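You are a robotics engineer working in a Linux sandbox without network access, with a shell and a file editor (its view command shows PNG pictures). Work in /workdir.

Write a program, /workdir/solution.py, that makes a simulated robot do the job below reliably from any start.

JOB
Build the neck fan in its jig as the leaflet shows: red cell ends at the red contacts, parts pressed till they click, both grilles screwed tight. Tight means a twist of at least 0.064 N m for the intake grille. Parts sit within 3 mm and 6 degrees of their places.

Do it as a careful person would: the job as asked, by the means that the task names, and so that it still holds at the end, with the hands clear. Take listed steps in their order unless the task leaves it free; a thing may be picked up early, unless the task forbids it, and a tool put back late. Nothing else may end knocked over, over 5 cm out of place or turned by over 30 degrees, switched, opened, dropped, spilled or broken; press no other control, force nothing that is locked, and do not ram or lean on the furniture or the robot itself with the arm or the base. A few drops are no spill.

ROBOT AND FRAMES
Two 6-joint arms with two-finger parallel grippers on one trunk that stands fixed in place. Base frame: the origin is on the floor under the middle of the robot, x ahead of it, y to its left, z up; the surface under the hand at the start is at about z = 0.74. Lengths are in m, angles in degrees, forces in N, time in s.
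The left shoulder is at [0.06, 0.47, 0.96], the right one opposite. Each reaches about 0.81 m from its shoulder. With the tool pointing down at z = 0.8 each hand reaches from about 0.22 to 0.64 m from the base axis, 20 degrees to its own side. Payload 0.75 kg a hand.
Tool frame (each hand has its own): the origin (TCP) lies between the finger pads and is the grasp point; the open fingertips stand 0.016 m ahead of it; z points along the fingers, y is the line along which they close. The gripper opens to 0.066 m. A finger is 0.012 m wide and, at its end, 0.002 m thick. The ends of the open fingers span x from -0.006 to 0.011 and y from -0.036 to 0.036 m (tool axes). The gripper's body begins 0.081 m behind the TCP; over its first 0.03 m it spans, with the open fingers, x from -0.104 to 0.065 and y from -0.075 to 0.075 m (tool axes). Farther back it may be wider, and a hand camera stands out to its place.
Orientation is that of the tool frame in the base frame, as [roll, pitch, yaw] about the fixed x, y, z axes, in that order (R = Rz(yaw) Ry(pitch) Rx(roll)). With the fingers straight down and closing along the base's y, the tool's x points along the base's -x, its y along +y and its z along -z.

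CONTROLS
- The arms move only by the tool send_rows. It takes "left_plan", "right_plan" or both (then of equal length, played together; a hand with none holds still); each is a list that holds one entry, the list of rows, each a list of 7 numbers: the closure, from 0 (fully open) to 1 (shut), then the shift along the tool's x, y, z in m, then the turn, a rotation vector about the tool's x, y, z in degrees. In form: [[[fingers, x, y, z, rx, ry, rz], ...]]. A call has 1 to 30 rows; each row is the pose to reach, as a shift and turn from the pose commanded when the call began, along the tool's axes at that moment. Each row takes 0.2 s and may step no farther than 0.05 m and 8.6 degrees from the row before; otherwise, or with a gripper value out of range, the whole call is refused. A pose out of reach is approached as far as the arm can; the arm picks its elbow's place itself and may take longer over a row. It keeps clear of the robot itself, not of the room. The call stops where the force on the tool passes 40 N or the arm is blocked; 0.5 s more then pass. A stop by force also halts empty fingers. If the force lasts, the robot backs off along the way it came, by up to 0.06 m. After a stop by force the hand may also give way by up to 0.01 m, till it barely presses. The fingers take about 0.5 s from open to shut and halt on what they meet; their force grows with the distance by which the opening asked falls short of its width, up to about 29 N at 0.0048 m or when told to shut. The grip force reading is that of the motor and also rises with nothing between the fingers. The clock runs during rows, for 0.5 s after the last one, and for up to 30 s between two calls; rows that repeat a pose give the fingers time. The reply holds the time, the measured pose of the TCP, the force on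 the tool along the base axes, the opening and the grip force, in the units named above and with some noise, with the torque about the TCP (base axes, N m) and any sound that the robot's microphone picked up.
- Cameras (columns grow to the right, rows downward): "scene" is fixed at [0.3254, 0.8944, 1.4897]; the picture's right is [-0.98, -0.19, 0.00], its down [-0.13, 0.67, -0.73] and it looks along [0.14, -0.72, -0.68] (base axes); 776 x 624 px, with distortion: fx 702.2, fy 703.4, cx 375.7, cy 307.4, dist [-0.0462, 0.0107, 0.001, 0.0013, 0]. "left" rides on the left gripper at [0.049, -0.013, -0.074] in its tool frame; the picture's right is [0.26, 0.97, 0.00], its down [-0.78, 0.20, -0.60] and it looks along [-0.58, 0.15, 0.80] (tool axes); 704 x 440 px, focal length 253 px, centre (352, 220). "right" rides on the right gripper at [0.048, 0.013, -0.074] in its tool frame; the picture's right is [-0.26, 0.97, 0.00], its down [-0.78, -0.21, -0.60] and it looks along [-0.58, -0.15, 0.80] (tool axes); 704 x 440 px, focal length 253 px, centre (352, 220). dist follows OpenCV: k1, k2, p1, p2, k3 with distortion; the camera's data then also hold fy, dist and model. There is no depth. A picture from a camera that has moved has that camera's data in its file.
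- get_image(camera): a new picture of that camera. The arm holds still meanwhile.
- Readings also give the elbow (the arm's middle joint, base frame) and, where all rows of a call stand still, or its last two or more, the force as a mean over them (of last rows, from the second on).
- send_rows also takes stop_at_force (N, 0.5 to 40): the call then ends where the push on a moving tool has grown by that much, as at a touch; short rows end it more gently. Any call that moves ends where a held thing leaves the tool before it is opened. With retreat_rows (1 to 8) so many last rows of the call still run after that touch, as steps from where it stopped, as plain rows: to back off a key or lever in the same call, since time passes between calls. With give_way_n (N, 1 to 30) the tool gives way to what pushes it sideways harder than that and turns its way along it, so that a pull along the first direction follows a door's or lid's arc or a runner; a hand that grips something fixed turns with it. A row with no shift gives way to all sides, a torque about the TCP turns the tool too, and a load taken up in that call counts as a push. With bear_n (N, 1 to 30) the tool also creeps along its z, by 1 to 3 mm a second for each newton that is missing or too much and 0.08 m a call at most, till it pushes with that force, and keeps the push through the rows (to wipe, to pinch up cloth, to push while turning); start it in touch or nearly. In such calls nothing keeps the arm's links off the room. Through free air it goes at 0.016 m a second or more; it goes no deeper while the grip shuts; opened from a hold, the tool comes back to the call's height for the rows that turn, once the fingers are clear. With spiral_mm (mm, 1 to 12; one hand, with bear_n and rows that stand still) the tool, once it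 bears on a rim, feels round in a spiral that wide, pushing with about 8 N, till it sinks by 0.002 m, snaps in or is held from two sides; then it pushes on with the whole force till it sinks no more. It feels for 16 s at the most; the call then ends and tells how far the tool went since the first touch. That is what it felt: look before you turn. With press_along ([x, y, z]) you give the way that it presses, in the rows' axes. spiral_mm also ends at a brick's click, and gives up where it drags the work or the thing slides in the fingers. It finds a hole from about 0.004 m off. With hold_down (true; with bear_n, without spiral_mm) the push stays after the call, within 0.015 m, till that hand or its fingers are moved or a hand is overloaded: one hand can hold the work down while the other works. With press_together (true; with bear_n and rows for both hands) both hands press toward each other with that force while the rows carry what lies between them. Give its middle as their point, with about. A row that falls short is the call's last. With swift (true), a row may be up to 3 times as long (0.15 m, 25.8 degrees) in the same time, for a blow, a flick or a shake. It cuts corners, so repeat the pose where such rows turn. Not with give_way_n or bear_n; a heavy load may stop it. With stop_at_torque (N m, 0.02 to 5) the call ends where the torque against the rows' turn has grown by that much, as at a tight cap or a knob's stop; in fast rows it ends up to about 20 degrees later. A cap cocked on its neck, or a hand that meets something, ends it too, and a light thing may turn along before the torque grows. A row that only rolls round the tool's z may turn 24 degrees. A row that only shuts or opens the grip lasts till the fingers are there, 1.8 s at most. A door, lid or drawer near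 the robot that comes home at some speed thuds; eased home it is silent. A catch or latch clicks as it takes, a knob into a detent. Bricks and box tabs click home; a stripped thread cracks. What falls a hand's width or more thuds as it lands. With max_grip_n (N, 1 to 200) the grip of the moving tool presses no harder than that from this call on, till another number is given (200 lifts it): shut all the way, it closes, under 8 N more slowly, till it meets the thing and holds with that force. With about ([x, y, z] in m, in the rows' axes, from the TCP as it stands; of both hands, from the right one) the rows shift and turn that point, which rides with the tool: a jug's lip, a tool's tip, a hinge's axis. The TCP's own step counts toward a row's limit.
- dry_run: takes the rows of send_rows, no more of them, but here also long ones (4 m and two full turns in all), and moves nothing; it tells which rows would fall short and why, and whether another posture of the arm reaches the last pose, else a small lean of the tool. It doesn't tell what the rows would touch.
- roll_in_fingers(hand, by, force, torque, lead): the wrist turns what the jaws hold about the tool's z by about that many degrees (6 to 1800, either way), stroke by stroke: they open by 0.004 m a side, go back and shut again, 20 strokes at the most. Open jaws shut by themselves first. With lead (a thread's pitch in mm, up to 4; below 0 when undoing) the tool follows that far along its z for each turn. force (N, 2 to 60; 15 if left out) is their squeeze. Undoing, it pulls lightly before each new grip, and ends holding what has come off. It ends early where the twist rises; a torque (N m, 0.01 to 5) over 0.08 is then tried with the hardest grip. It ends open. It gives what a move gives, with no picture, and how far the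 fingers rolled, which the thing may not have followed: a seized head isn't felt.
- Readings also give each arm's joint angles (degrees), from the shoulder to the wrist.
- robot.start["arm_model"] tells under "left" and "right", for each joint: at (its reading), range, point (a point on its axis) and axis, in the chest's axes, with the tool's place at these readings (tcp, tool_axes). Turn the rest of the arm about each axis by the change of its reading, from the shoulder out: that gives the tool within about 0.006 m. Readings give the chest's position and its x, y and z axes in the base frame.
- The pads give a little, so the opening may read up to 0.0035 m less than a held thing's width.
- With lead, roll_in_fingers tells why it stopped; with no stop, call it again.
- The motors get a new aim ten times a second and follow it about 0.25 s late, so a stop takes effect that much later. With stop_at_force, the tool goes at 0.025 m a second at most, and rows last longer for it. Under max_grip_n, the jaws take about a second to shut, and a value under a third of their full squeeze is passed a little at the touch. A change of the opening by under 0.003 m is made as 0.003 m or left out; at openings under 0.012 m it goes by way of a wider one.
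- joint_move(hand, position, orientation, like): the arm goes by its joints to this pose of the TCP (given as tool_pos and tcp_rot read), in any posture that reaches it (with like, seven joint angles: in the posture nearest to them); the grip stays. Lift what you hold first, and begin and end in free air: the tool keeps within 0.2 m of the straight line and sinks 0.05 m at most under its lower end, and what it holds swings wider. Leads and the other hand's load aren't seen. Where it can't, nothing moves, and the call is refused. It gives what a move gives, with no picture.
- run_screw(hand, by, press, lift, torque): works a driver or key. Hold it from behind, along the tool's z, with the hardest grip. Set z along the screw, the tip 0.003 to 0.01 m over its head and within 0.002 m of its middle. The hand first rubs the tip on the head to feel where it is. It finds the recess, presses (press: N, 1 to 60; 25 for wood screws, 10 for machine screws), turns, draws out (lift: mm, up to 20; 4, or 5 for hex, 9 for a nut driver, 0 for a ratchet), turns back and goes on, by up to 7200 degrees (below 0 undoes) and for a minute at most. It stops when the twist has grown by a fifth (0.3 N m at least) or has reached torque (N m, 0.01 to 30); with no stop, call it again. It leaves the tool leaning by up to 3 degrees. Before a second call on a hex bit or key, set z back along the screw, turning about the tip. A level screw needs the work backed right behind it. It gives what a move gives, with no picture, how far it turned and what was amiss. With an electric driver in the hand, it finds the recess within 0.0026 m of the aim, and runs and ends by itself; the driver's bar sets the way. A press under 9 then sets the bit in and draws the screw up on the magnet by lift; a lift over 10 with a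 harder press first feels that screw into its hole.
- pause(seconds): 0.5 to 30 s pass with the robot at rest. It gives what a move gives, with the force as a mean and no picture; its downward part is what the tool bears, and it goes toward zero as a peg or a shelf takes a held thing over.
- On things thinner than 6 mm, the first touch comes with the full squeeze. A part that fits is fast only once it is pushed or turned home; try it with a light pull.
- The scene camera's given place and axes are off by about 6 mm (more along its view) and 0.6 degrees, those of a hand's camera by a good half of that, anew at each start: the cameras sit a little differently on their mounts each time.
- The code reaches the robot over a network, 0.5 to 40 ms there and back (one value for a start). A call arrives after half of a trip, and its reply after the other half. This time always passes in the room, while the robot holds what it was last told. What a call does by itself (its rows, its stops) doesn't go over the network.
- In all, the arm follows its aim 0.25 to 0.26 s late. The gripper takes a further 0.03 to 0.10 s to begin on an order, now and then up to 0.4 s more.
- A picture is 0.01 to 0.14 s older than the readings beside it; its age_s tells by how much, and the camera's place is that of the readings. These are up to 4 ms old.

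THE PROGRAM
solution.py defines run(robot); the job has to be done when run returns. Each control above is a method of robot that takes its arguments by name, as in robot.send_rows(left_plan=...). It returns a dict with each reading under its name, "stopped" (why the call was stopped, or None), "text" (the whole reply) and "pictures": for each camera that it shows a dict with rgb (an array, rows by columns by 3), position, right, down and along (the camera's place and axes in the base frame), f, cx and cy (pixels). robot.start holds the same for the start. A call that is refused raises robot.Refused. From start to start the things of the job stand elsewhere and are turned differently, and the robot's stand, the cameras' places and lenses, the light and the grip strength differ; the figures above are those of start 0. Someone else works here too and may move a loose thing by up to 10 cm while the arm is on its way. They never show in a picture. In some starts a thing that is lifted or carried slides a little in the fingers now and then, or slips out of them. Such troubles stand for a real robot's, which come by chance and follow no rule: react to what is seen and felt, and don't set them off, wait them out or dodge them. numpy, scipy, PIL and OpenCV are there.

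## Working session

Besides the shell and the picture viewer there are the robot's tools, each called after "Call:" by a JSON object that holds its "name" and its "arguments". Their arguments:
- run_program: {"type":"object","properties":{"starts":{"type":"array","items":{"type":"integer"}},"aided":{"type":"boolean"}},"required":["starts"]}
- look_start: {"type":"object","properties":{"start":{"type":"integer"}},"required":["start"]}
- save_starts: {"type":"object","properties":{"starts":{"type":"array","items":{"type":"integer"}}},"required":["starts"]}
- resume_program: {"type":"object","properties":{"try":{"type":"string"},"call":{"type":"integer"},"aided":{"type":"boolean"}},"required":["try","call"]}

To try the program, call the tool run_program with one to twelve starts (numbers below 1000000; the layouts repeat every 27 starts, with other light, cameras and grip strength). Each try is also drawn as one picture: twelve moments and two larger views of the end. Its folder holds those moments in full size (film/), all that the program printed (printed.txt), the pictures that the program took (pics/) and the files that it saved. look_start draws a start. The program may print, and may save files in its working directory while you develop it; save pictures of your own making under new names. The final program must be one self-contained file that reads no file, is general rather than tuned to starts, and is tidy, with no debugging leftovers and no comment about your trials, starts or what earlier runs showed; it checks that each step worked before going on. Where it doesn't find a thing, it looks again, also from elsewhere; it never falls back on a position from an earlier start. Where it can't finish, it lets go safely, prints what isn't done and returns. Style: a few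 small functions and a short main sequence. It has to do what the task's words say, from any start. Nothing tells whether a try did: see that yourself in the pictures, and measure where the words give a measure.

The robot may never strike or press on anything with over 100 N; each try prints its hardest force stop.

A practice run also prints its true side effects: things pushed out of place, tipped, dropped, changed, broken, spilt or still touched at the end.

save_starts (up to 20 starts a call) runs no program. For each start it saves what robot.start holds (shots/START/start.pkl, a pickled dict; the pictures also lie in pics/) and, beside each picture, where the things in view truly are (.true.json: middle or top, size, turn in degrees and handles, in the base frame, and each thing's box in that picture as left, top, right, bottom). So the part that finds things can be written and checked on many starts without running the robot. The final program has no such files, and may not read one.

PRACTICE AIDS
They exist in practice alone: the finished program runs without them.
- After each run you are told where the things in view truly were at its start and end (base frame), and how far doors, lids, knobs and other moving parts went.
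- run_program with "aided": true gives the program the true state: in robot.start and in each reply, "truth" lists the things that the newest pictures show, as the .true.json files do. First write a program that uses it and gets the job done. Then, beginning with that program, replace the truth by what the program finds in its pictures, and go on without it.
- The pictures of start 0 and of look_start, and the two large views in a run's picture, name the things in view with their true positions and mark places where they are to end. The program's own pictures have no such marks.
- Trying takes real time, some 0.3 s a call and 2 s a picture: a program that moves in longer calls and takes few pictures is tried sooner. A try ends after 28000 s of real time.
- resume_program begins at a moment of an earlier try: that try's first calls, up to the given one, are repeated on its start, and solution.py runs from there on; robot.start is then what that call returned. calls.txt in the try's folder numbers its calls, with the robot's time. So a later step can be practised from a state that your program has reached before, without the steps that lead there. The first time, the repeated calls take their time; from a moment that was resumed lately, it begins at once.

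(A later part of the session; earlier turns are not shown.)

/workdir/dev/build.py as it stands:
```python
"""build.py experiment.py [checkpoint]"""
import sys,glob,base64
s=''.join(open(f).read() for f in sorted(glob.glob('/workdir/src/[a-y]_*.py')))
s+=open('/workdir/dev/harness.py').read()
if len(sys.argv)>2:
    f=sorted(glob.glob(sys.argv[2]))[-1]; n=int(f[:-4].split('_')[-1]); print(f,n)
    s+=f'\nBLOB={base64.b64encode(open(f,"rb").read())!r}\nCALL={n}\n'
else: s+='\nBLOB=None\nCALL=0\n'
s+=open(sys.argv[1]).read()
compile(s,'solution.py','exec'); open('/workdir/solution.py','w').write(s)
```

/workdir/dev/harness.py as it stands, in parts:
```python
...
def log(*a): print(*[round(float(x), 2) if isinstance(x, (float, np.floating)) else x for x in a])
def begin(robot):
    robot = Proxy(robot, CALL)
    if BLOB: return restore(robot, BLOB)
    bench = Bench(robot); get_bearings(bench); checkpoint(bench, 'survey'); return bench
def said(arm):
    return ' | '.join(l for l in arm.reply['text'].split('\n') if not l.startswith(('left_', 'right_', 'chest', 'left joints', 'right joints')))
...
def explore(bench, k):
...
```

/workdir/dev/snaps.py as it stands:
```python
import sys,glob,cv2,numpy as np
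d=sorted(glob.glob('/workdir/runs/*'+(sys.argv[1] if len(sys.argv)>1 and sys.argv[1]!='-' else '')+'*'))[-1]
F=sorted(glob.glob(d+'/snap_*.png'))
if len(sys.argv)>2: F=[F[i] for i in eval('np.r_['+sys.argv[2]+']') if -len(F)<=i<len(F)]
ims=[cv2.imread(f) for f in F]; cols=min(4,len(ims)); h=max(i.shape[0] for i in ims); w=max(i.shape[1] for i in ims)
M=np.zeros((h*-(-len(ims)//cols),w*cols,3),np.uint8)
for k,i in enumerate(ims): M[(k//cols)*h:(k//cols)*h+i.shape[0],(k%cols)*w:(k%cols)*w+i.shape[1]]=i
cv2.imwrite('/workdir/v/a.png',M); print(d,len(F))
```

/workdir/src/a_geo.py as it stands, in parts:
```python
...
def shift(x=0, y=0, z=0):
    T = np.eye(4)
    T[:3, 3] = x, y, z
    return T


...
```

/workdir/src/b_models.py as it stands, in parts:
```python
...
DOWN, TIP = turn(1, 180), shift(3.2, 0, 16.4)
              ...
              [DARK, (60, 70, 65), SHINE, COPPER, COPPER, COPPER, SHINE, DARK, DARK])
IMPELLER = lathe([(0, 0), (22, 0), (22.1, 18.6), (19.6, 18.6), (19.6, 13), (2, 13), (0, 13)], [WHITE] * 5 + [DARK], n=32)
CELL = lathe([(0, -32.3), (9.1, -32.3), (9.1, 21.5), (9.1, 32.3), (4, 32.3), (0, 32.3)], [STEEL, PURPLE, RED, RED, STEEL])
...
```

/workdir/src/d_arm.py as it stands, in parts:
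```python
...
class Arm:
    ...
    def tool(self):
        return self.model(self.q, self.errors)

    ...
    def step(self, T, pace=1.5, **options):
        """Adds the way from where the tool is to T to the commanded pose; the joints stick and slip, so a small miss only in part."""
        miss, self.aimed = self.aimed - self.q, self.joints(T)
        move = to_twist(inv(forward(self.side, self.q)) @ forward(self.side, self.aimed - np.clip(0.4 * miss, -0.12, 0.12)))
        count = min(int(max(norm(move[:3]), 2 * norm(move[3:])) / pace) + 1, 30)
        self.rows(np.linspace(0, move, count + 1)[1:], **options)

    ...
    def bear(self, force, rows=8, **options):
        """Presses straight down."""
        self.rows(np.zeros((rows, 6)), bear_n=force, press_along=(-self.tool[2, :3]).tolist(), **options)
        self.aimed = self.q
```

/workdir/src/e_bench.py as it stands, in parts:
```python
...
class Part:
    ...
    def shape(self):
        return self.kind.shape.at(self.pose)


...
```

```bash
cd /workdir; cat runs/018_start2/printed.txt | cut -c1-220; cd dev; python snaps.py
```

```text
== motor right False 0.13 0.0 [-125.    0.    0.]
  sight motor 0.84 0.67 [ 0.42  0.07  0.39 -0.09 -0.13  0.  ]
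   glide 12.01 [ 0.06 -0.54 -0.97] [1.  1.3 1.2]
  sight motor 0.76 0.61 [-0.3  -0.16  0.57 -0.12 -0.27 -0.  ]
   glide 0 [-1.05 -0.44 -0.18] [-5.6 -5.3  2. ]
   settle 1 [-0.73 -0.02 -0.67]
  closed 20.8 22.3 33.1
   glide 65 [-2.61 -1.74 -7.08] [ 0.1 -0.7 -2.7]
  lifted 20.8
  load 0.65 0.18 [-0.19 -0.48 -0.25 -0.37 -0.63  0.11]
   glide 3 [-0.48 -1.79 -1.61] [-2.3 -5.7  1.8]
  down [-125.15   -1.37   -0.59   -0.15    0.27   15.33] [-3.1 -7.4  6.3]
  eased [-2.7 -5.7  3. ]
   glide 65 [-0.85 -3.24 -8.67] [ 0.2 -0.3 -3.4]
== motor left True 0.0 0.0 [ 0.  66.  11.3]
  sight motor 0.84 0.67 [-0.49 -2.69 -0.9  -0.05  0.04  0.  ]
   glide 12.01 [ 1.21 -0.81 -0.61] [0.5 0.  1.2]
  sight motor 0.81 0.68 [ 0.14  0.13  0.42 -0.37 -0.35  0.  ]
   glide 0 [-0.39  0.43 -0.03] [0.3 1.  1.2]
   settle 0 [-0.38  0.42 -0.03]
  closed 20.8 22.3 32.6
   glide 65 [-2.49  3.66 -4.8 ] [ 0.3  0.5 -3.8]
  lifted 20.8
  load 0.7 0.74 [-0.13  0.18 -1.13  0.47  0.22 -0.08]
  shell 0.85 [-0.49  0.77  0.66  0.08  0.14 -0.06] [0.13 0.13 0.4  0.21 0.17 0.07]
  offset [-3.91  4.77 57.54  0.6   0.93  0.76]
   glide 36 [ 1.22 -0.29  0.58] [ 1.4 -0.2  1.1]
  load 0.71 0.76 [ 0.11 -0.08 -0.23  0.51  0.03 -0.13]
  shell 0.84 [-0.59  0.59  0.77 -0.18  0.27  0.04] [0.11 0.09 0.29 0.17 0.16 0.07]
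  offset [ 1.11 -0.36 37.   -0.36  0.16 -0.14]
   settle 7 [-0.99 -0.98 -1.05]
   glide 16 [ 0.5  -0.5  -3.37] [-2.3  2.4  3.4]
  load 0.47 0.79 [-0.03  0.13  0.44  0.13 10.08  0.18]
  shell 0.67 [-0.83  0.98  0.52 -0.21  0.18  0.03] [0.09 0.08 0.22 0.15 0.12 0.06]
  offset [ 0.49 -0.4  12.43  7.31  7.17 -0.21]
   settle 4 [ 0.62 -0.29 -0.11]
CHECKPOINT above0 116
  bear 6 [ 0.2   0.06 12.13] [0.1 0.5 6.6] t: 157.4
  spiral [ 1.02 -0.29  1.26] [ 0.2 -1.9  3. ] t: 166.1 | the left tool went since the first touch: [0.0006, -0.0001, -0.0109] | stopped in row 8 (left hand): it sank and bears again, or is held from two sides; the comman
  bear 10 [ 2.2  -1.56  0.95] [-3.   2.9 11.1] t: 168.2
  bear 14 [ 2.24 -1.67  0.65] [-4.3  4.7 14.5] t: 170.3
  bear 18 [ 2.98 -2.25 -4.14] [-7.1  6.9 21.5] t: 172.4 | heard: snap
  load 0.68 0.76 [ 1.53  0.02 -3.34 -0.47 -7.61  0.01]
  shell 0.58 [ 0.79  0.12  0.75 -0.34  0.15  0.25] [0.09 0.07 0.18 0.13 0.11 0.07]
  offset [ 0.8  -0.6  -0.87  1.37  0.67 -0.5 ]
  eased [ 0.5 -0.7  0.4]
   glide 65 [-1.14  0.76 -2.08] [ 1.4 -0.1 -2.6]
  shell 0.83 [-1.06  0.94  0.33  0.05  0.11  0.31] [0.13 0.11 0.28 0.11 0.12 0.06]
  INSPECT 0.86 [ 0.39 65.81 10.35 -0.12 -0.2  -0.  ]
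CHECKPOINT done0 128
== motor right True 0.05 0.0 [  0.  -66.   11.3]
  sight motor 0.84 0.68 [ 1.1   0.2  -1.06  0.02  0.09  0.  ]
   glide 12.02 [ 0.6  -0.43  0.02] [-1.  -0.2  2.9]
  sight motor 0.79 0.6 [-0.02 -0.16  0.66  0.24 -0.28 -0.  ]
   glide 0 [-0.9  -0.83 -0.63] [-1.1 -0.4  2. ]
   settle 2 [ 0.52 -0.23 -1.03]
  closed 20.4 22.3 33.1
   glide 65 [-3.88 -4.52 -4.77] [ 1.2 -0.5 -4.4]
  lifted 20.4
  load 0.56 0.74 [-0.1  -0.53 -1.32 -0.37 -0.14 -0.05]
  shell 0.57 [-0.45 -0.01  0.37 -0.16  0.27  0.16] [0.1  0.09 0.18 0.13 0.15 0.06]
  offset [-2.5  -6.78 54.35 -0.75  0.5   0.08]
   glide 36 [-0.17 -0.9  -1.06] [-0.9 -1.3  1.6]
  load 0.56 0.75 [ 0.07  0.06 -0.07 -0.09  0.38  0.1 ]
  shell 0.59 [-0.63  0.29  0.42 -0.08  0.27  0.25] [0.09 0.07 0.14 0.12 0.12 0.05]
  offset [-0.42 -1.2  35.05 -0.13  0.61 -0.47]
   settle 1 [-0.19  0.34 -0.98]
   glide 16 [ 0.68 -0.21 -0.09] [1.8 2.  1.5]
  load 0.58 0.73 [ 0.08  0.03 -0.12 -0.24 -0.2   0.11]
  shell 0.52 [-0.69 -0.04  0.01 -0.03  0.12  0.29] [0.1  0.07 0.12 0.12 0.1  0.05]
  offset [ 0.71  0.12 16.47  0.08 -0.36 -0.2 ]
   settle 5 [ 0.18  0.01 -1.2 ]
CHECKPOINT above1 162
  bear 6 [1.95 2.6  9.14] [-3.4 -5.   8.5] t: 236.4
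  spiral [0.71 0.36 0.85] [-3.9 -6.1  1.3] t: 243.6 | the right tool went since the first touch: [-0.0011, -0.0023, -0.0084] | stopped in row 8 (right hand): it sank and bears again, or is held from two sides; the comman
  bear 10 [1.59 1.75 0.07] [ -7.9 -12.3  12.2] t: 245.7
  bear 14 [ 1.8   1.45 -1.33] [ -8.5 -12.   14. ] t: 247.8 | heard: snap
  load 0.54 0.74 [ 0.08 -0.14 -0.36  0.21  0.86 -0.03]
  shell 0.46 [ 0.45  1.25 -0.06 -0.02  0.13  0.05] [0.12 0.07 0.11 0.13 0.1  0.07]
  offset [ 0.82  0.   -0.88  0.86  0.08  0.68]
  eased [-1.  -1.3  1.7]
   glide 65 [-1.36 -2.78 -7.38] [-0.2 -0.9 -3.4]
  shell 0.75 [ 0.4   0.93  0.1  -0.21  0.21 -0.13] [0.09 0.08 0.15 0.12 0.09 0.06]
  INSPECT 0.75 [  0.61 -66.29   9.35  -0.62  -0.49   0.  ]
CHECKPOINT done1 173
== impeller right False 0.09 0.0 [-125.    0.    0.]
  sight impeller 0.74 0.94 [ 0.18  0.52 -1.2   0.25 -0.02  0.  ]
   glide 14.73 [-0.57 -2.04 -0.61] [-1.8 -2.9  1.7]
  sight impeller 0.74 0.93 [ 0.19  0.08  0.12 -0.2   0.29 -0.  ]
   glide 0 [1.64 2.33 1.31] [-0.9 -1.8  1.5]
   settle 1 [0.12 0.6  0.87]
  closed 42.8 44.2 33.0
   glide 65 [-1.1  -1.97 -2.93] [ 1.6  0.6 -2.5]
  lifted 42.8
  load 0.68 0.56 [-0.2   0.34 -0.41 -0.63 -0.75 -0.08]
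   glide 3 [-1.67 -1.   -2.75] [-2.2 -7.1  1.6]
  down [-126.45   -0.49    0.28   -0.16    0.21   14.83] [-3.4 -6.5  4.6]
  eased [-3.2 -6.4  3.2]
   glide 65 [-0.62 -3.46 -8.08] [-0.3  0.1 -3.4]
== impeller left True 0.0 0.0 [ 0.  66.  12.5]
  sight impeller 0.76 0.92 [ 0.02 -2.53  0.04 -0.13 -0.18 -0.  ]
   glide 14.68 [ 0.13 -2.15  0.28] [0.  0.5 1.3]
  sight impeller 0.73 0.84 [-0.03 -0.07  0.16 -0.27  0.34 -0.  ]
   glide 0 [-0.59 -0.42  0.86] [-1.6  2.1  0.8]
   settle 0 [-0.57 -0.43  0.85]
  closed 41.6 44.2 33.2
   glide 65 [-0.77  3.4  -4.41] [ 0.1 -0.7 -2.5]
  lifted 41.6
  load 0.59 0.64 [-0.23 -0.45  0.41  0.25 -2.05 -0.04]
  shell 0.86 [-0.02  1.67  0.68  0.16  0.17 -0.12] [0.13 0.14 0.41 0.15 0.15 0.07]
  offset [-5.7   2.56 55.92 -0.72 -0.66  0.74]
   glide 26 [ 1.53 -2.55  2.42] [-0.6 -0.3  2.4]
  load 0.6 0.67 [-0.07  0.04  0.08 -0.2  -0.11 -0.04]
  shell 0.82 [0.13 1.72 0.89 0.19 0.16 0.07] [0.1  0.09 0.28 0.13 0.12 0.07]
  offset [ 1.79 -2.68 28.07 -0.33 -0.47 -0.53]
   settle 4 [-0.06  0.2  -1.52]
CHECKPOINT above2 226
  bear 6 [ 1.71 -1.24  7.08] [-0.3 -0.6  1.2] t: 358.9
  spiral [ 1.85 -1.55 -0.89] [-0.3 -0.3  9.8] t: 376.4 | the left tool went since the first touch: [0.0003, -0.0004, -0.0005]
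  bear 10 [ 1.94 -1.58 -1.02] [-1.   1.9 12.4] t: 378.5
  bear 14 [ 1.97 -1.75 -1.2 ] [-3.7  3.4 14.9] t: 380.6
  bear 18 [ 1.98 -1.64 -2.1 ] [-4.4  5.1 18.7] t: 382.7 | heard: snap
  load 0.6 0.62 [ 0.92 -0.01 -0.96 -0.1   2.64 -0.11]
  shell 0.75 [ 0.95  0.83  0.33 -0.1   0.04 -0.08] [0.08 0.07 0.18 0.09 0.09 0.06]
  offset [-0.01  0.22 -0.21  2.34  1.88  0.56]
  eased [ 1.  -1.4  0.5]
   glide 65 [-2.76  2.65 -4.3 ] [-0.3 -1.1 -3.5]
  shell 0.73 [0.69 0.78 0.28 0.12 0.04 0.18] [0.15 0.13 0.32 0.13 0.14 0.07]
  INSPECT 0.72 [-0.18 65.91 12.72 -1.61  0.2  -0.  ]
CHECKPOINT done2 238
== impeller right True 0.08 0.0 [  0.  -66.   12.5]
  sight impeller 0.76 0.94 [ 1.21 -0.15 -0.5  -0.03 -0.06  0.  ]
   glide 14.65 [-0.45  0.18 -0.79] [-1.5 -0.7  0.8]
  sight impeller 0.72 0.91 [-0.12  0.23 -0.18 -0.02  0.24  0.01]
   glide 0 [-0.58  0.16 -0.16] [-2.  -1.2  1.9]
   settle 0 [-0.67  0.25 -0.16]
  closed 41.2 44.2 31.9
   glide 65 [-2.35 -2.37 -4.01] [-1.1  0.1 -2.7]
  lifted 41.2
  load 0.39 0.11 [-1.41  0.8  -1.33 -0.72 -7.24 -0.08]
  shell 0.72 [ 0.8   0.21  0.26 -0.18  0.13 -0.05] [0.09 0.11 0.2  0.13 0.12 0.05]
  offset [-1.81 -5.01 54.61 -0.35 -6.36  0.61]
   glide 26 [-0.27  0.44 -2.8 ] [2.1 3.9 1.4]
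  load 0.5 0.1 [ 0.68 -0.24  1.5   0.32  4.67  0.02]
  shell 0.73 [ 0.51  0.02  0.24 -0.21  0.2   0.11] [0.09 0.08 0.14 0.16 0.1  0.06]
  offset [-1.96  0.31 21.67 -0.15  4.71 -0.13]
   settle 2 [-0.48 -0.21 -1.17]
CHECKPOINT above3 262
  bear 6 [0.29 0.14 1.96] [-0.4  0.8  4.4] t: 437.6
  bear 10 [ 0.64  0.34 -0.25] [-3.5 -3.7 11.9] t: 439.8
  bear 14 [ 0.56  0.41 -1.24] [-0.3  0.3 15.8] t: 441.9 | heard: snap
  load 0.57 0.11 [ 0.36  0.02 -0.66  0.72 -0.73  0.08]
  shell 0.65 [ 1.11  0.21  0.09 -0.07  0.19  0.19] [0.1  0.06 0.1  0.12 0.08 0.06]
  offset [-0.27  0.13 -0.21 -0.93  3.68 -0.12]
  eased [-2.4 -3.4  3.5]
   glide 65 [-0.76 -1.95 -7.2 ] [ 0.1 -1.  -2.7]
  shell 0.65 [ 0.45 -0.63  0.57 -0.17  0.17  0.36] [0.09 0.09 0.17 0.14 0.1  0.06]
  INSPECT 0.68 [ -0.46 -66.    12.74  -0.23   1.04  -0.  ]
CHECKPOINT done3 272
/workdir/runs/018_start2 30
```

View /workdir/v/a.png

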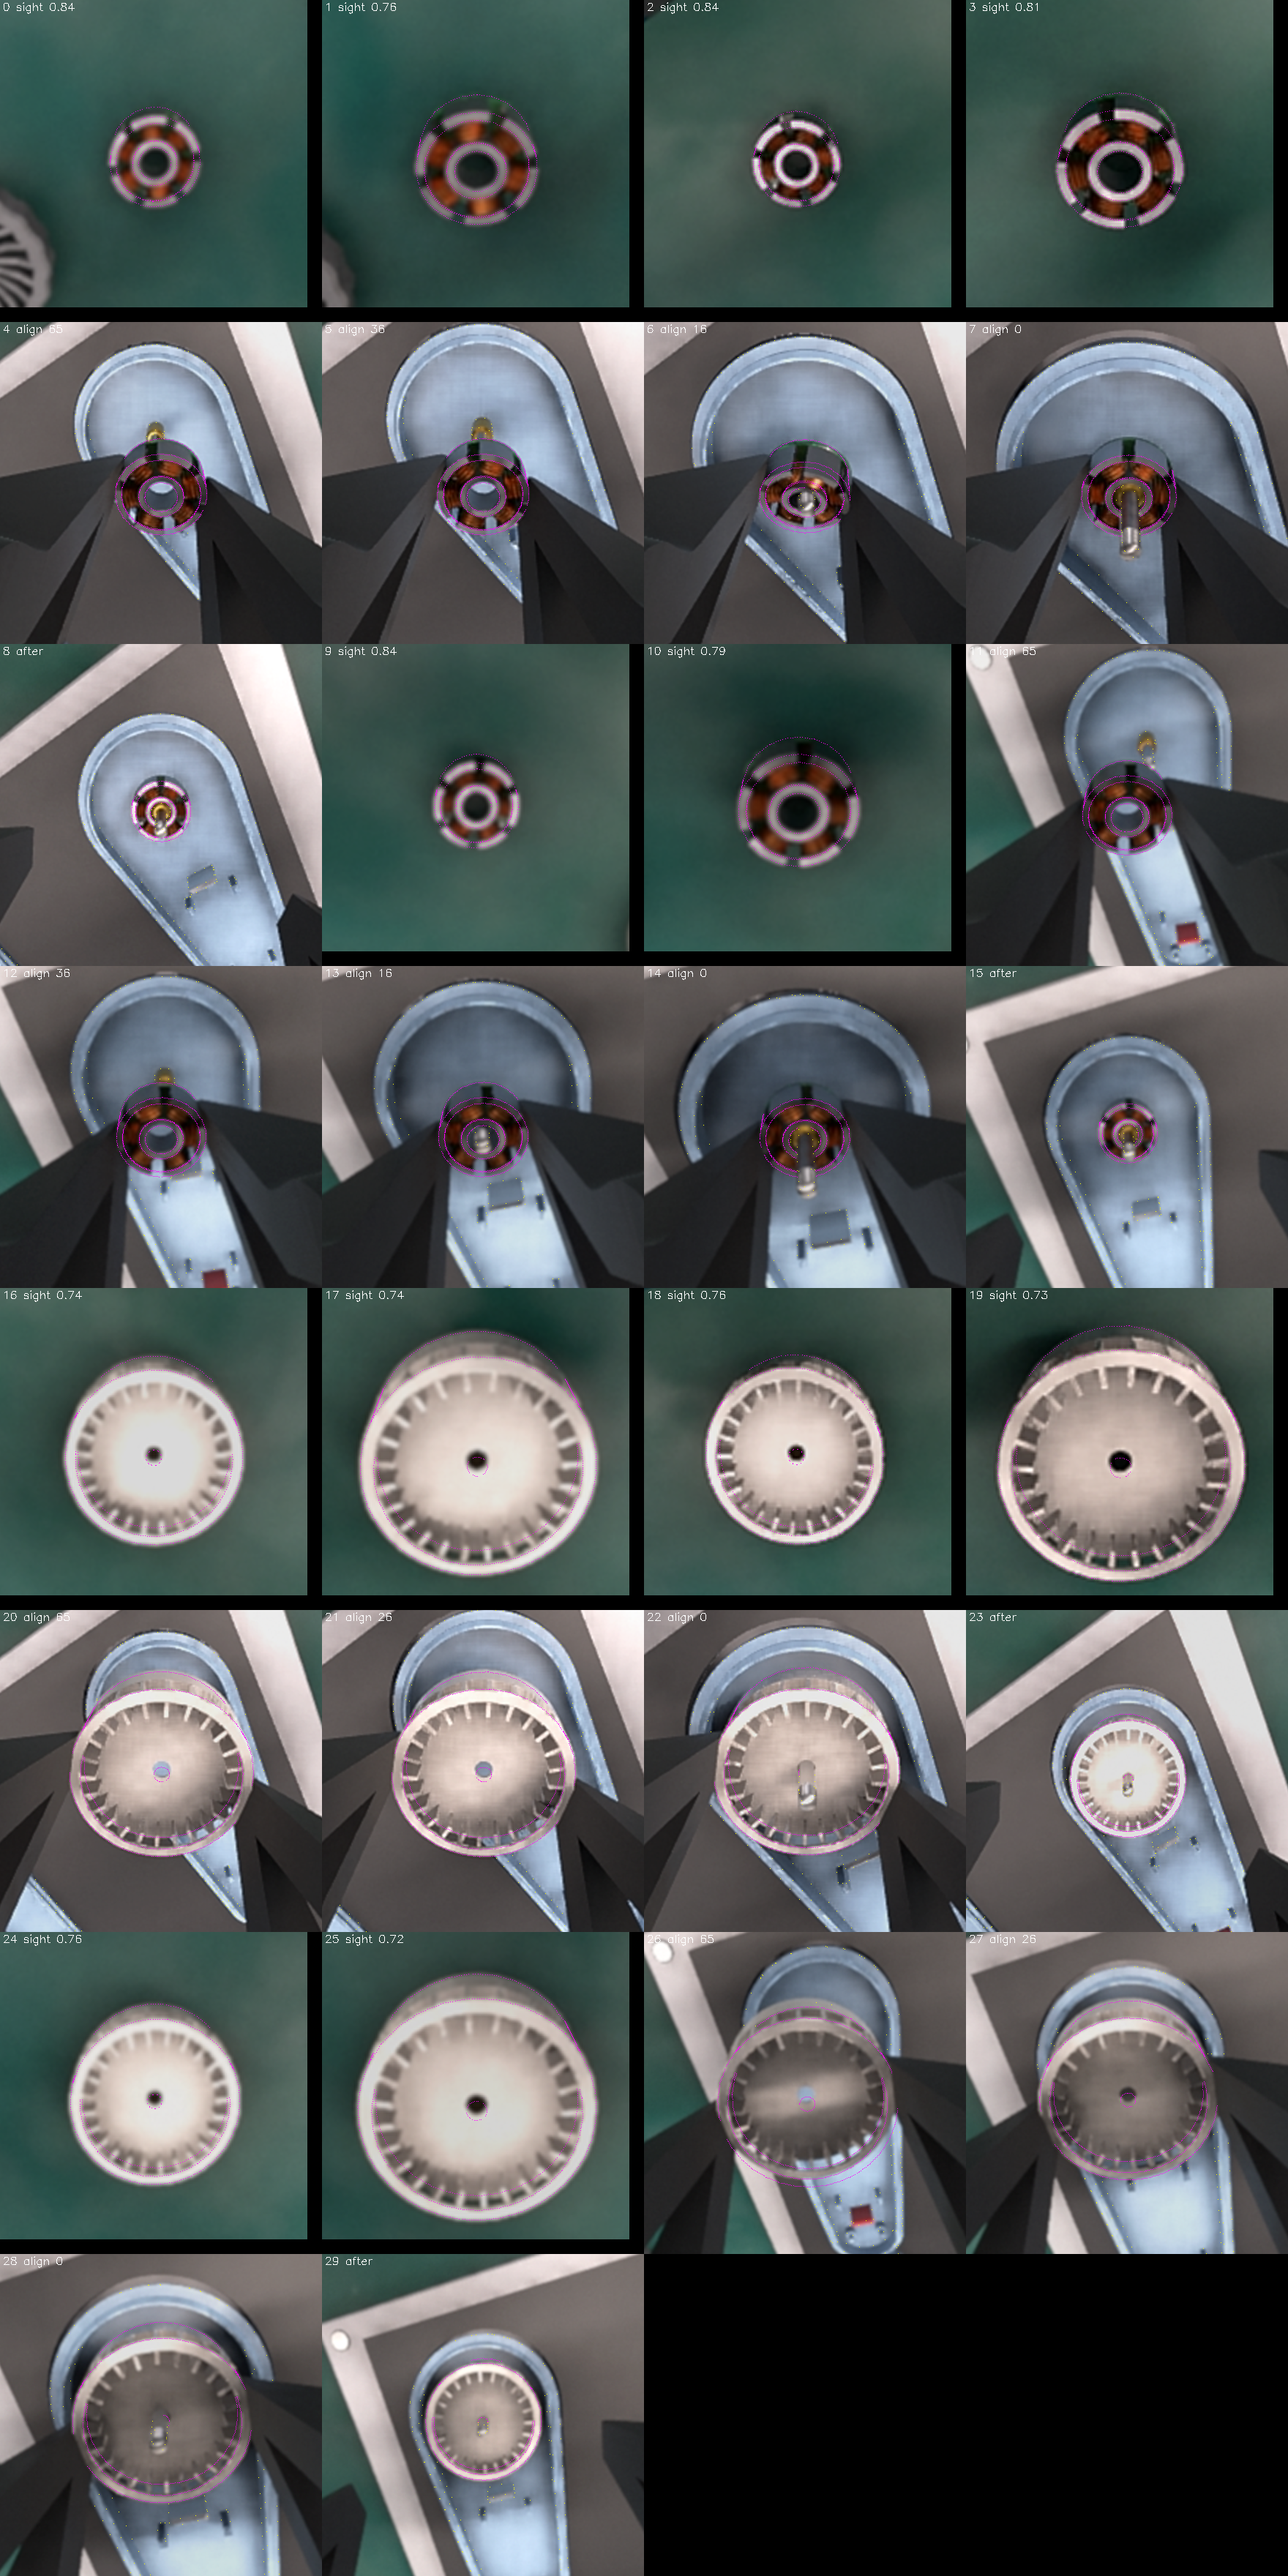

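```bash
cd /workdir; sed -i 's/(19.6, 18.6), (19.6, 13), (2, 13), (0, 13)\]/(19.6, 18.6), (19.6, 11.5), (2, 11.5), (0, 11.5)]/; s/(.impeller., 0, 66, 12.5), (.impeller., 0, -66, 12.5)/('"'impeller'"', 0, 66, 12.8), ('"'impeller'"', 0, -66, 12.8)/' src/b_models.py; tail -5 src/b_models.py
cd dev; cat > x2.py <<'E'
def run(robot):
    bench=begin(robot)
    for k in range(4,8):
        if not explore(bench,k): break
E
python build.py x2.py '/workdir/runs/018_start2/ck_done3_*'
cat > snaps.py <<'E'
import sys,glob,cv2,numpy as np
d=sorted(glob.glob('/workdir/runs/*'+(sys.argv[1] if len(sys.argv)>1 and sys.argv[1]!='-' else '')+'*'))[-1]
F=sorted(glob.glob(d+'/snap_*.png')); print(d,len(F))
if len(sys.argv)>2: F=[F[i] for i in eval('np.r_['+sys.argv[2]+']') if -len(F)<=i<len(F)]
F=F[-12:]
ims=[cv2.imread(f) for f in F]; cols=min(4 if len(ims)!=6 else 3,len(ims)); h=max(i.shape[0] for i in ims); w=max(i.shape[1] for i in ims)
M=np.zeros((h*-(-len(ims)//cols),w*cols,3),np.uint8)
for k,i in enumerate(ims): M[(k//cols)*h:(k//cols)*h+i.shape[0],(k%cols)*w:(k%cols)*w+i.shape[1]]=i
if len(ims)>8: M=cv2.resize(M,None,fx=.75,fy=.75,interpolation=cv2.INTER_AREA)
cv2.imwrite('/workdir/v/a.png',M)
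E
```

```text
STEPS = [('motor', 0, 66, 11.3), ('motor', 0, -66, 11.3), ('impeller', 0, 66, 12.8), ('impeller', 0, -66, 12.8),
         ('cell', 67.9, 66, 20.7), ('cell', 67.9, -66, 20.7),
         ('switch board', 118.8, -66, 16.1), ('charge board', 118.8, 66, 16.1),
         ('socket cover', 0, 66, 16.9), ('button cover', 0, -66, 16.9), ('grille', 0, 66, 35.2), ('grille', 0, -66, 35.2),
         ('pad', 185.6, 0, 22.5), ('button', 118.8, -66, 35.5)]
/workdir/runs/018_start2/ck_done3_272.pkl 272
```

Call:
{"name": "resume_program", "arguments": {"try": "018_start2", "call": 272}}

```text
start 2: the program ran to its end; ended at 609 s after 82 calls; force stops 0; side effects: none; picture: runs/019_start2/film.png
truly, at the start (base frame, m): blower motor middle [0.502, -0.107, 0.745], turned 146.0 degrees; white impeller middle [0.324, -0.132, 0.749], turned 173.0 degrees; purple cell middle [0.31, 0.344, 0.754], turned -92.0 degrees; charge board middle [0.361, 0.248, 0.748], turned -135.0 degrees; socket cover middle [0.505, 0.26, 0.749], turned -90.0 degrees; intake grille middle [0.488, -0.166, 0.745], turned -92.0 degrees; blower motor middle [0.302, -0.211, 0.745], turned -140.0 degrees; white impeller middle [0.411, -0.204, 0.749], turned 155.0 degrees; purple cell middle [0.308, 0.3, 0.754], turned -92.0 degrees; switch board middle [0.252, -0.275, 0.746], turned -100.0 degrees; button cover middle [0.454, 0.423, 0.749], turned -118.0 degrees; intake grille middle [0.337, -0.318, 0.745], turned -15.0 degrees; orange button middle [0.281, -0.018, 0.745], turned 13.0 degrees; neck pad middle [0.577, -0.243, 0.747], turned -102.0 degrees; neck fan shell middle [0.454, 0.07, 0.765], turned -90.0 degrees; cell cradle middle [0.309, 0.323, 0.744],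 turned -92.0 degrees
truly, at the end (base frame, m): white impeller middle [0.37, 0.137, 0.762], turned 134.0 degrees; purple cell middle [0.438, 0.137, 0.761], turned -90.0 degrees; charge board middle [0.361, 0.248, 0.748], turned -135.0 degrees; socket cover middle [0.505, 0.26, 0.749], turned -90.0 degrees; intake grille middle [0.488, -0.166, 0.745], turned -92.0 degrees; white impeller middle [0.37, 0.005, 0.762], turned 109.0 degrees; purple cell middle [0.448, -0.003, 0.767], turned -96.0 degrees; switch board middle [0.252, -0.275, 0.746], turned -100.0 degrees; button cover middle [0.454, 0.423, 0.749], turned -118.0 degrees; intake grille middle [0.337, -0.318, 0.745], turned -15.0 degrees; neck pad middle [0.577, -0.243, 0.747], turned -102.0 degrees; neck fan shell middle [0.453, 0.071, 0.765], turned -90.0 degrees; leaflet middle [0.75, 0.095, 0.873], turned -83.0 degrees; cell cradle middle [0.309, 0.323, 0.744], turned -92.0 degrees
0.19 -0.35  5.52] [-3.7  5.2  9.8] t: 503.2
  spiral [ 0.1  -0.54  1.04] [-0.1  0.1  3.7] t: 507.4 | the left tool went since the first touch: [0.0003, -0.0001, -0.0046] | heard: snap | stopped in row 8 (left hand): it sank and bears again, or is held from two sides; the commanded pose is now the measured one
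  load 0.62 0.78 [-0.95  0.41  1.43  0.04 -2.31  0.59]
  shell 0.52 [ 0.22 -0.5   0.5  -0.17  0.12  0.42] [0.11 0.08 0.17 0.09 0.11 0.08]
  offset [ 0.75 -0.15  0.01 -0.26 -2.31 -0.34]
  eased [ 0.4 -1.2  3.9]
   glide 65 [-2.    2.09 -2.2 ] [ 0.8 -1.3 -2.7]
  shell 0.71 [ 0.15 -0.41  1.    0.02  0.32  0.34] [0.11 0.09 0.27 0.11 0.14 0.06]
  INSPECT 0.59 [68.07 65.78 20.7  -0.51 -1.36 -0.18]
CHECKPOINT done4 311
== cell left True 0.07 12.0 [ 67.9 -66.   20.7]
  sight cell 0.79 0.84 [-0.95  0.24  0.29 -0.03  0.04  0.13]
   glide 20.16 [-2.07  1.32 -0.72] [-1.2  0.7  1.7]
  sight cell 0.74 0.74 [-0.45 -0.23  0.8  -0.01  0.44  0.04]
   glide 0 [ 0.83 -0.32  0.02] [-0.7  0.4  1.4]
   settle 0 [ 0.87 -0.34  0.02]
  closed 16.8 18.2 33.2
   glide 65 [-2.4   3.03 -2.77] [ 0.3  1.  -4.1]
  lifted 16.8
  load 0.62 0.74 [-0.46 -0.3  -0.06 -0.11  0.97 -0.26]
  shell 0.73 [-0.06 -0.82  0.57 -0.18  0.16  0.38] [0.08 0.06 0.14 0.12 0.1  0.05]
  offset [-2.11  6.94 51.75  1.66  1.84 -0.38]
   glide 18 [-1.23  1.23 -0.72] [-3.5  5.   1.1]
  load 0.6 0.78 [-0.47  0.04  0.73  0.1  -1.17  0.14]
  shell 0.69 [-0.19 -0.34  0.56 -0.03  0.24  0.37] [0.1  0.07 0.15 0.1  0.1  0.07]
  offset [-0.78  0.78 16.82  0.1  -1.24  0.37]
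   settle 7 [ 1.48  0.33 -0.34]
CHECKPOINT above5 340
  bear 6 [ 6.86 -5.53 12.57] [-0.8  1.   3.1] t: 568.5
  spiral [ 13.51 -12.58   5.1 ] [ 6.9 -9.   5.9] t: 585.6 | the left tool went since the first touch: [0.0064, -0.006, -0.0067]
  bear 10 [ 13.65 -12.69   5.1 ] [ 1.7 -2.4 11.4] t: 587.7
  bear 14 [ 13.79 -12.89   5.01] [-0.7  0.8 16.1] t: 589.8
  bear 18 [ 13.85 -12.99   4.9 ] [-2.6  3.1 18.8] t: 591.9
  bear 23 [ 15.45 -14.2    0.42] [-8.1  9.  20.4] t: 594.0
  bear 29 [ 16.96 -16.25  -3.5 ] [-11.6  13.9  29.3] t: 596.1
  load 0.22 0.74 [ 2.85  0.06 -1.24  0.09  8.54  0.37]
  shell 0.58 [ 0.75 -0.6   1.96  0.62  0.38  0.4 ] [0.08 0.07 0.24 0.1  0.13 0.05]
  offset [ 13.43 -15.53  -2.71  -4.76   5.03  -3.05]
  eased [ 4.8 -6.5  2.3]
   glide 65 [ -6.05   5.37 -13.66] [-0.3  0.6 -2.8]
  shell 0.67 [-0.64  0.79  0.63 -0.11  0.26 -0.03] [0.09 0.09 0.2  0.12 0.11 0.06]
  INSPECT 0.11 [ 66.73 -67.34  22.12   0.21  -2.18   1.04]
CHECKPOINT done5 354
```

```bash
cd /workdir; head -40 runs/019_start2/printed.txt | cut -c1-200; tail -22 runs/019_start2/calls.txt | cut -c1-260; cd dev; python snaps.py
```

```text
== cell left True 0.53 0.0 [67.9 66.  20.7]
  sight cell 0.8 0.85 [-0.78 -1.02  3.68  0.05  0.11  0.16]
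   glide 20.33 [-0.2  -0.19  0.12] [1.6 0.1 0.8]
  sight cell 0.7 0.73 [-0.88  0.14  1.35  0.    0.57  0.02]
   glide 0 [-0.34 -0.23  0.58] [-2.8  0.8  2.2]
   settle 0 [-0.31 -0.24  0.57]
  closed 16.8 18.2 33.5
   glide 65 [-1.9   1.62 -2.03] [-0.4 -0.2 -3.4]
  lifted 16.8
  load 0.74 0.7 [-0.16 -0.18 -0.31 -0.01  1.25 -0.25]
  shell 0.73 [ 0.56 -0.59  0.41  0.04 -0.15  0.42] [0.11 0.08 0.27 0.13 0.18 0.06]
  offset [-3.08  6.74 55.49  0.7   2.41 -0.38]
   glide 18 [ 0.6  -0.24  0.37] [ 0.4 -0.1  1.1]
  load 0.6 0.78 [ 0.16 -0.32 -0.2  -0.22  0.63 -0.1 ]
  shell 0.62 [ 0.08 -0.49  0.76 -0.04  0.16  0.46] [0.09 0.07 0.2  0.1  0.14 0.06]
  offset [ 0.88 -0.84 18.68  0.1   0.12  0.49]
   settle 7 [-1.48  1.18 -2.32]
CHECKPOINT above4 302
  bear 6 [-0.19 -0.35  5.52] [-3.7  5.2  9.8] t: 503.2
  spiral [ 0.1  -0.54  1.04] [-0.1  0.1  3.7] t: 507.4 | the left tool went since the first touch: [0.0003, -0.0001, -0.0046] | heard: snap | stopped in row 8 (left hand): it sank and bears again, or 
  load 0.62 0.78 [-0.95  0.41  1.43  0.04 -2.31  0.59]
  shell 0.52 [ 0.22 -0.5   0.5  -0.17  0.12  0.42] [0.11 0.08 0.17 0.09 0.11 0.08]
  offset [ 0.75 -0.15  0.01 -0.26 -2.31 -0.34]
  eased [ 0.4 -1.2  3.9]
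   glide 65 [-2.    2.09 -2.2 ] [ 0.8 -1.3 -2.7]
  shell 0.71 [ 0.15 -0.41  1.    0.02  0.32  0.34] [0.11 0.09 0.27 0.11 0.14 0.06]
  INSPECT 0.59 [68.07 65.78 20.7  -0.51 -1.36 -0.18]
CHECKPOINT done4 311
== cell left True 0.07 12.0 [ 67.9 -66.   20.7]
  sight cell 0.79 0.84 [-0.95  0.24  0.29 -0.03  0.04  0.13]
   glide 20.16 [-2.07  1.32 -0.72] [-1.2  0.7  1.7]
  sight cell 0.74 0.74 [-0.45 -0.23  0.8  -0.01  0.44  0.04]
   glide 0 [ 0.83 -0.32  0.02] [-0.7  0.4  1.4]
   settle 0 [ 0.87 -0.34  0.02]
  closed 16.8 18.2 33.2
   glide 65 [-2.4   3.03 -2.77] [ 0.3  1.  -4.1]
  lifted 16.8
  load 0.62 0.74 [-0.46 -0.3  -0.06 -0.11  0.97 -0.26]
  shell 0.73 [-0.06 -0.82  0.57 -0.18  0.16  0.38] [0.08 0.06 0.14 0.12 0.1  0.05]
  offset [-2.11  6.94 51.75  1.66  1.84 -0.38]
333 558.9 s send_rows
334 559.8 s send_rows
335 561.0 s send_rows
336 561.9 s send_rows
337 563.0 s send_rows
338 564.3 s send_rows
339 565.4 s send_rows
340 566.3 s send_rows
341 568.5 s send_rows
342 585.6 s send_rows
343 587.7 s send_rows
344 589.8 s send_rows
345 591.9 s send_rows
346 594.0 s send_rows
347 596.1 s send_rows
348 596.1 s get_image
349 598.4 s send_rows
350 599.5 s send_rows
351 601.6 s send_rows
352 608.1 s send_rows
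353 609.4 s send_rows
354 609.4 s get_image
/workdir/runs/019_start2 12
```

View /workdir/v/a.png

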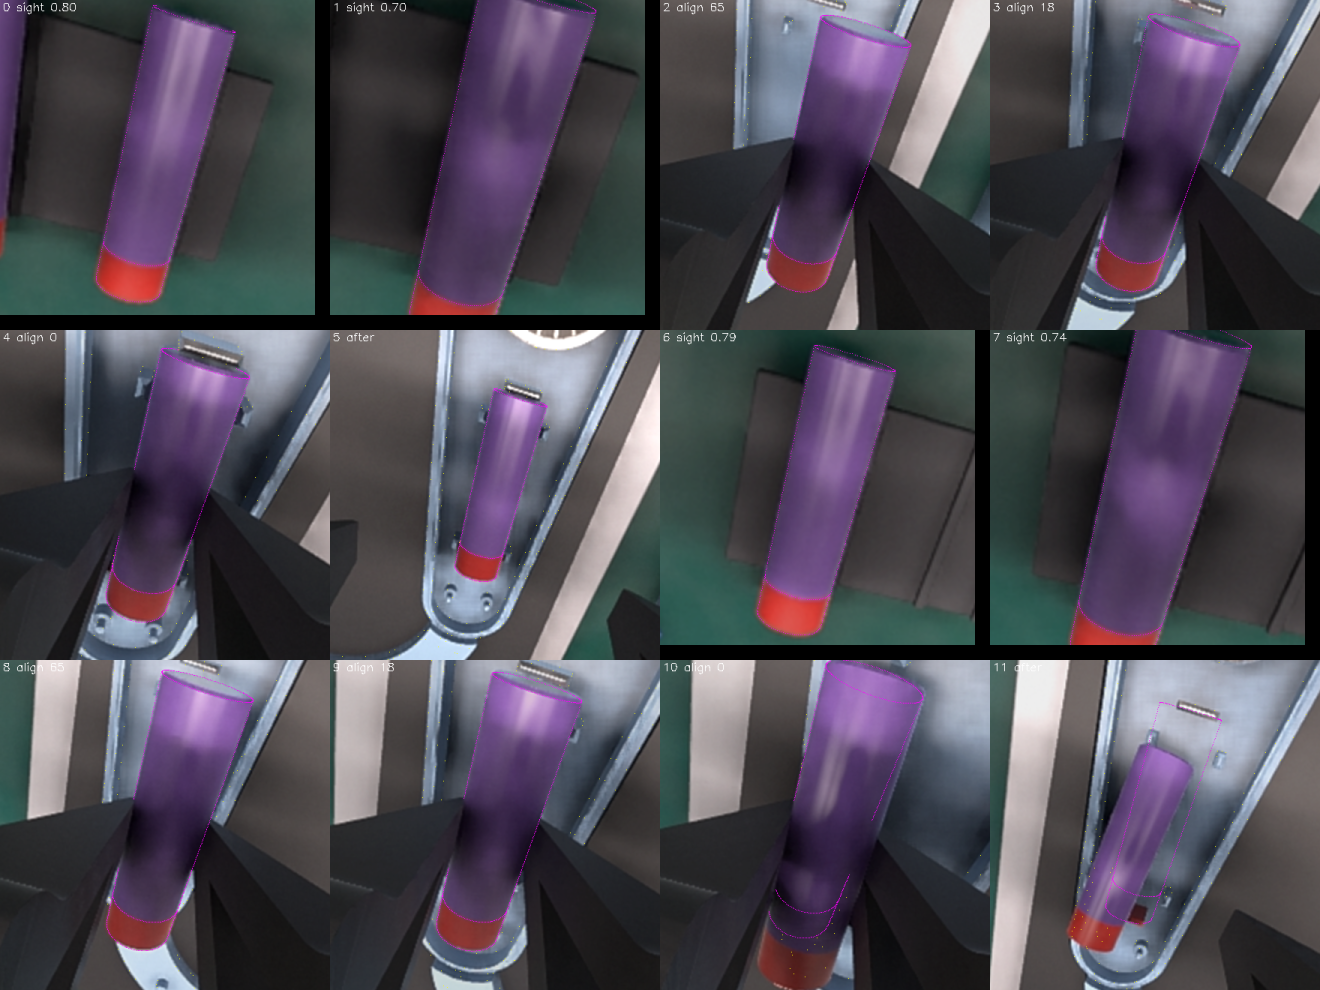

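```bash
cd /workdir/dev; cat > x4.py <<'E'
def run(robot):
    bench=begin(robot); arm=bench.arms[0]
    T=arm.tool; p=(T@TIP)[:3,3]; q0=arm.q.copy()
    log(arm.q, arm.aimed, arm.force); print(arm.reply['text'])
    def show(t): log(t,(arm.tool@TIP)[:3,3]-p, arm.q-q0, arm.force, said(arm))
    for i in range(4):
        arm.bear(6,rows=2); show('bear')
    for i in range(3):
        arm.step(shift(z=20)@T); show('up')
    for h in (16,12,8,6,4,2,0,-2):
        arm.step(shift(z=h)@T); show(h)
    for i in range(4):
        arm.bear(6,rows=2); show('bear')
E
python build.py x4.py '/workdir/runs/019_start2/ck_above5_*'
```

```text
/workdir/runs/019_start2/ck_above5_340.pkl 340
```

Call:
{"name": "resume_program", "arguments": {"try": "019_start2", "call": 340}}

```text
start 2: the program ran to its end; ended at 591 s after 19 calls; force stops 0; side effects: neck cell2 is still touched; picture: runs/020_start2/film.png
truly, at the start (base frame, m): blower motor middle [0.502, -0.107, 0.745], turned 146.0 degrees; white impeller middle [0.324, -0.132, 0.749], turned 173.0 degrees; purple cell middle [0.31, 0.344, 0.754], turned -92.0 degrees; charge board middle [0.361, 0.248, 0.748], turned -135.0 degrees; socket cover middle [0.505, 0.26, 0.749], turned -90.0 degrees; intake grille middle [0.488, -0.166, 0.745], turned -92.0 degrees; blower motor middle [0.302, -0.211, 0.745], turned -140.0 degrees; white impeller middle [0.411, -0.204, 0.749], turned 155.0 degrees; purple cell middle [0.308, 0.3, 0.754], turned -92.0 degrees; switch board middle [0.252, -0.275, 0.746], turned -100.0 degrees; button cover middle [0.454, 0.423, 0.749], turned -118.0 degrees; intake grille middle [0.337, -0.318, 0.745], turned -15.0 degrees; orange button middle [0.281, -0.018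, 0.745], turned 13.0 degrees; neck pad middle [0.577, -0.243, 0.747], turned -102.0 degrees; neck fan shell middle [0.454, 0.07, 0.765], turned -90.0 degrees; cell cradle middle [0.309, 0.323, 0.744], turned -92.0 degrees
truly, at the end (base frame, m): white impeller middle [0.37, 0.135, 0.762], turned 134.0 degrees; purple cell middle [0.438, 0.135, 0.761], turned -90.0 degrees; charge board middle [0.361, 0.248, 0.748], turned -135.0 degrees; socket cover middle [0.505, 0.26, 0.749], turned -90.0 degrees; intake grille middle [0.488, -0.166, 0.745], turned -92.0 degrees; white impeller middle [0.37, 0.003, 0.762], turned 109.0 degrees; purple cell middle [0.441, 0.001, 0.77], turned -89.0 degrees; switch board middle [0.252, -0.275, 0.746], turned -100.0 degrees; button cover middle [0.454, 0.423, 0.749], turned -118.0 degrees; intake grille middle [0.337, -0.318, 0.745], turned -15.0 degrees; neck pad middle [0.577, -0.243, 0.747], turned -102.0 degrees; neck fan shell middle [0.453, 0.069, 0.765], turned -90.0 degrees; leaflet middle [0.75, 0.095, 0.873], turned -83.0 degrees; cell cradle middle [0.309, 0.323, 0.744], turned -92.0 degrees
48.83  6.43 65.46 45.32] [48.62 57.84 48.86  6.38 65.64 45.31] [ 4.6 -4.8 -4. ]
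t: 566.3
left_tool_pos: [0.443, 0.0067, 0.7854]
left_tcp_rot: [-170.2, 1.0, 179.2]
left_force: [4.6, -4.8, -4.0]
left_moment: [0.12, 0.03, -0.01]
left_gripper_width: 0.0168
left_finger_force: 33.5
left_joint angles: [48.5, 58.0, 0.0, 48.7, 6.4, 65.5, 45.3]
left_elbow: [0.2502, 0.2561, 1.0691]
right_tool_pos: [0.345, -0.3936, 0.9828]
right_tcp_rot: [-179.9, -1.2, -179.9]
right_force: [0.6, -0.5, 0.2]
right_moment: [0.02, 0.01, -0.02]
right_gripper_width: 0.066
right_finger_force: 0.0
right_joint angles: [14.9, -9.2, 0.0, 115.3, 0.3, 75.1, 14.7]
right_elbow: [0.0712, -0.4671, 1.2659]
left joints allow a turn about the tool's z of: [220.0, -130.0]
chest position: [-0.0001, 0.0, 0.9599]
chest axes: [[1.0, 0.0, 0.0], [0.0, 1.0, 0.0], [0.0, 0.0, 1.0]]
bear [ 1.56 -1.36  0.62] [-0.   -0.05  0.03 -0.01 -0.56  0.03] [ 3.1 -4.  -0.9] t: 567.2
bear [ 3.09 -3.36  1.17] [ 0.02 -0.18  0.28  0.05 -1.45  0.02] [ 3.9 -4.6  0.3] t: 568.1
bear [ 3.99 -4.31  0.41] [-0.   -0.09  0.31  0.14 -1.92 -0.09] [ 1.9 -1.8  0.2] t: 569.0
bear [ 5.34 -5.34 -1.57] [-0.02  0.14  0.29  0.16 -2.55 -0.19] [-0.1 -0.6  2.7] t: 570.0
up [-5.24  5.46  0.67] [ 0.04 -0.25  0.16 -0.21  2.    0.13] [-2.4  2.2 -2.5] t: 573.6
up [-1.28  1.26 16.86] [ 0.02 -1.15 -1.14 -0.25  2.99  0.32] [-0.8  1.3 -3.8] t: 576.8
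up [ 0.99 -1.26 19.5 ] [ 0.05 -1.42 -1.03 -0.29  2.14  0.46] [ 4.2 -4.7 -3.3] t: 577.7
16 [ 1.68 -1.79 18.61] [ 0.05 -1.4  -0.86 -0.29  1.68  0.4 ] [ 7.  -7.2 -1.8] t: 578.8
12 [ 1.   -0.69 15.81] [ 0.01 -1.51 -0.1  -0.19  1.09  0.37] [ 2.9 -4.2 -1.8] t: 580.1
8 [ 0.71 -0.71 11.73] [ 0.02 -1.47  0.66 -0.09  0.07  0.35] [ 5.3 -6.1 -0.8] t: 581.6
6 [ 0.28 -1.33 13.86] [ 0.03 -1.28 -0.14  0.05  0.97  0.31] [-4.5  5.3  1.2] t: 582.9
4 [ 0.98 -1.72  7.86] [ 0.01 -0.72 -0.06  0.08  0.19  0.2 ] [-0.4  0.7  1.1] t: 584.6
2 [-1.24 -0.31  2.83] [ 0.04 -0.1  -0.37  0.15  0.77 -0.12] [-2.2  3.8  0.9] t: 585.9
0 [ 0.01 -1.05  1.24] [ 0.02 -0.01 -0.19  0.16  0.07 -0.13] [-0.1  0.1  1.5] t: 586.8
-2 [-0.17 -0.81 -2.28] [ 0.04  0.28 -0.1   0.1  -0.25 -0.12] [ 1.3 -2.1  1.3] t: 587.7
bear [ 0.73 -1.67 -2.45] [ 0.01  0.29 -0.03  0.18 -0.67 -0.22] [-1.4  1.1  4.9] t: 588.6
bear [ 1.32 -2.3  -2.84] [ 0.03  0.28  0.11  0.17 -1.09 -0.16] [-2.1 -0.3  5.3] t: 589.5
bear [ 1.12 -2.62 -4.3 ] [ 0.01  0.45  0.07  0.36 -1.21 -0.35] [-2.7  2.   6.1] t: 590.4
bear [ 1.12 -2.72 -4.5 ] [ 0.01  0.49  0.03  0.36 -1.21 -0.34] [-3.2  4.1  7.2] t: 591.3
```

```bash
cd /workdir; cat $(ls -d runs/* | tail -1)/printed.txt | cut -c1-200
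```

```text
[48.48 57.91 48.83  6.43 65.46 45.32] [48.62 57.84 48.86  6.38 65.64 45.31] [ 4.6 -4.8 -4. ]
t: 566.3
left_tool_pos: [0.443, 0.0067, 0.7854]
left_tcp_rot: [-170.2, 1.0, 179.2]
left_force: [4.6, -4.8, -4.0]
left_moment: [0.12, 0.03, -0.01]
left_gripper_width: 0.0168
left_finger_force: 33.5
left_joint angles: [48.5, 58.0, 0.0, 48.7, 6.4, 65.5, 45.3]
left_elbow: [0.2502, 0.2561, 1.0691]
right_tool_pos: [0.345, -0.3936, 0.9828]
right_tcp_rot: [-179.9, -1.2, -179.9]
right_force: [0.6, -0.5, 0.2]
right_moment: [0.02, 0.01, -0.02]
right_gripper_width: 0.066
right_finger_force: 0.0
right_joint angles: [14.9, -9.2, 0.0, 115.3, 0.3, 75.1, 14.7]
right_elbow: [0.0712, -0.4671, 1.2659]
left joints allow a turn about the tool's z of: [220.0, -130.0]
chest position: [-0.0001, 0.0, 0.9599]
chest axes: [[1.0, 0.0, 0.0], [0.0, 1.0, 0.0], [0.0, 0.0, 1.0]]
bear [ 1.56 -1.36  0.62] [-0.   -0.05  0.03 -0.01 -0.56  0.03] [ 3.1 -4.  -0.9] t: 567.2
bear [ 3.09 -3.36  1.17] [ 0.02 -0.18  0.28  0.05 -1.45  0.02] [ 3.9 -4.6  0.3] t: 568.1
bear [ 3.99 -4.31  0.41] [-0.   -0.09  0.31  0.14 -1.92 -0.09] [ 1.9 -1.8  0.2] t: 569.0
bear [ 5.34 -5.34 -1.57] [-0.02  0.14  0.29  0.16 -2.55 -0.19] [-0.1 -0.6  2.7] t: 570.0
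up [-5.24  5.46  0.67] [ 0.04 -0.25  0.16 -0.21  2.    0.13] [-2.4  2.2 -2.5] t: 573.6
up [-1.28  1.26 16.86] [ 0.02 -1.15 -1.14 -0.25  2.99  0.32] [-0.8  1.3 -3.8] t: 576.8
up [ 0.99 -1.26 19.5 ] [ 0.05 -1.42 -1.03 -0.29  2.14  0.46] [ 4.2 -4.7 -3.3] t: 577.7
16 [ 1.68 -1.79 18.61] [ 0.05 -1.4  -0.86 -0.29  1.68  0.4 ] [ 7.  -7.2 -1.8] t: 578.8
12 [ 1.   -0.69 15.81] [ 0.01 -1.51 -0.1  -0.19  1.09  0.37] [ 2.9 -4.2 -1.8] t: 580.1
8 [ 0.71 -0.71 11.73] [ 0.02 -1.47  0.66 -0.09  0.07  0.35] [ 5.3 -6.1 -0.8] t: 581.6
6 [ 0.28 -1.33 13.86] [ 0.03 -1.28 -0.14  0.05  0.97  0.31] [-4.5  5.3  1.2] t: 582.9
4 [ 0.98 -1.72  7.86] [ 0.01 -0.72 -0.06  0.08  0.19  0.2 ] [-0.4  0.7  1.1] t: 584.6
2 [-1.24 -0.31  2.83] [ 0.04 -0.1  -0.37  0.15  0.77 -0.12] [-2.2  3.8  0.9] t: 585.9
0 [ 0.01 -1.05  1.24] [ 0.02 -0.01 -0.19  0.16  0.07 -0.13] [-0.1  0.1  1.5] t: 586.8
-2 [-0.17 -0.81 -2.28] [ 0.04  0.28 -0.1   0.1  -0.25 -0.12] [ 1.3 -2.1  1.3] t: 587.7
bear [ 0.73 -1.67 -2.45] [ 0.01  0.29 -0.03  0.18 -0.67 -0.22] [-1.4  1.1  4.9] t: 588.6
bear [ 1.32 -2.3  -2.84] [ 0.03  0.28  0.11  0.17 -1.09 -0.16] [-2.1 -0.3  5.3] t: 589.5
bear [ 1.12 -2.62 -4.3 ] [ 0.01  0.45  0.07  0.36 -1.21 -0.35] [-2.7  2.   6.1] t: 590.4
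bear [ 1.12 -2.72 -4.5 ] [ 0.01  0.49  0.03  0.36 -1.21 -0.34] [-3.2  4.1  7.2] t: 591.3
```

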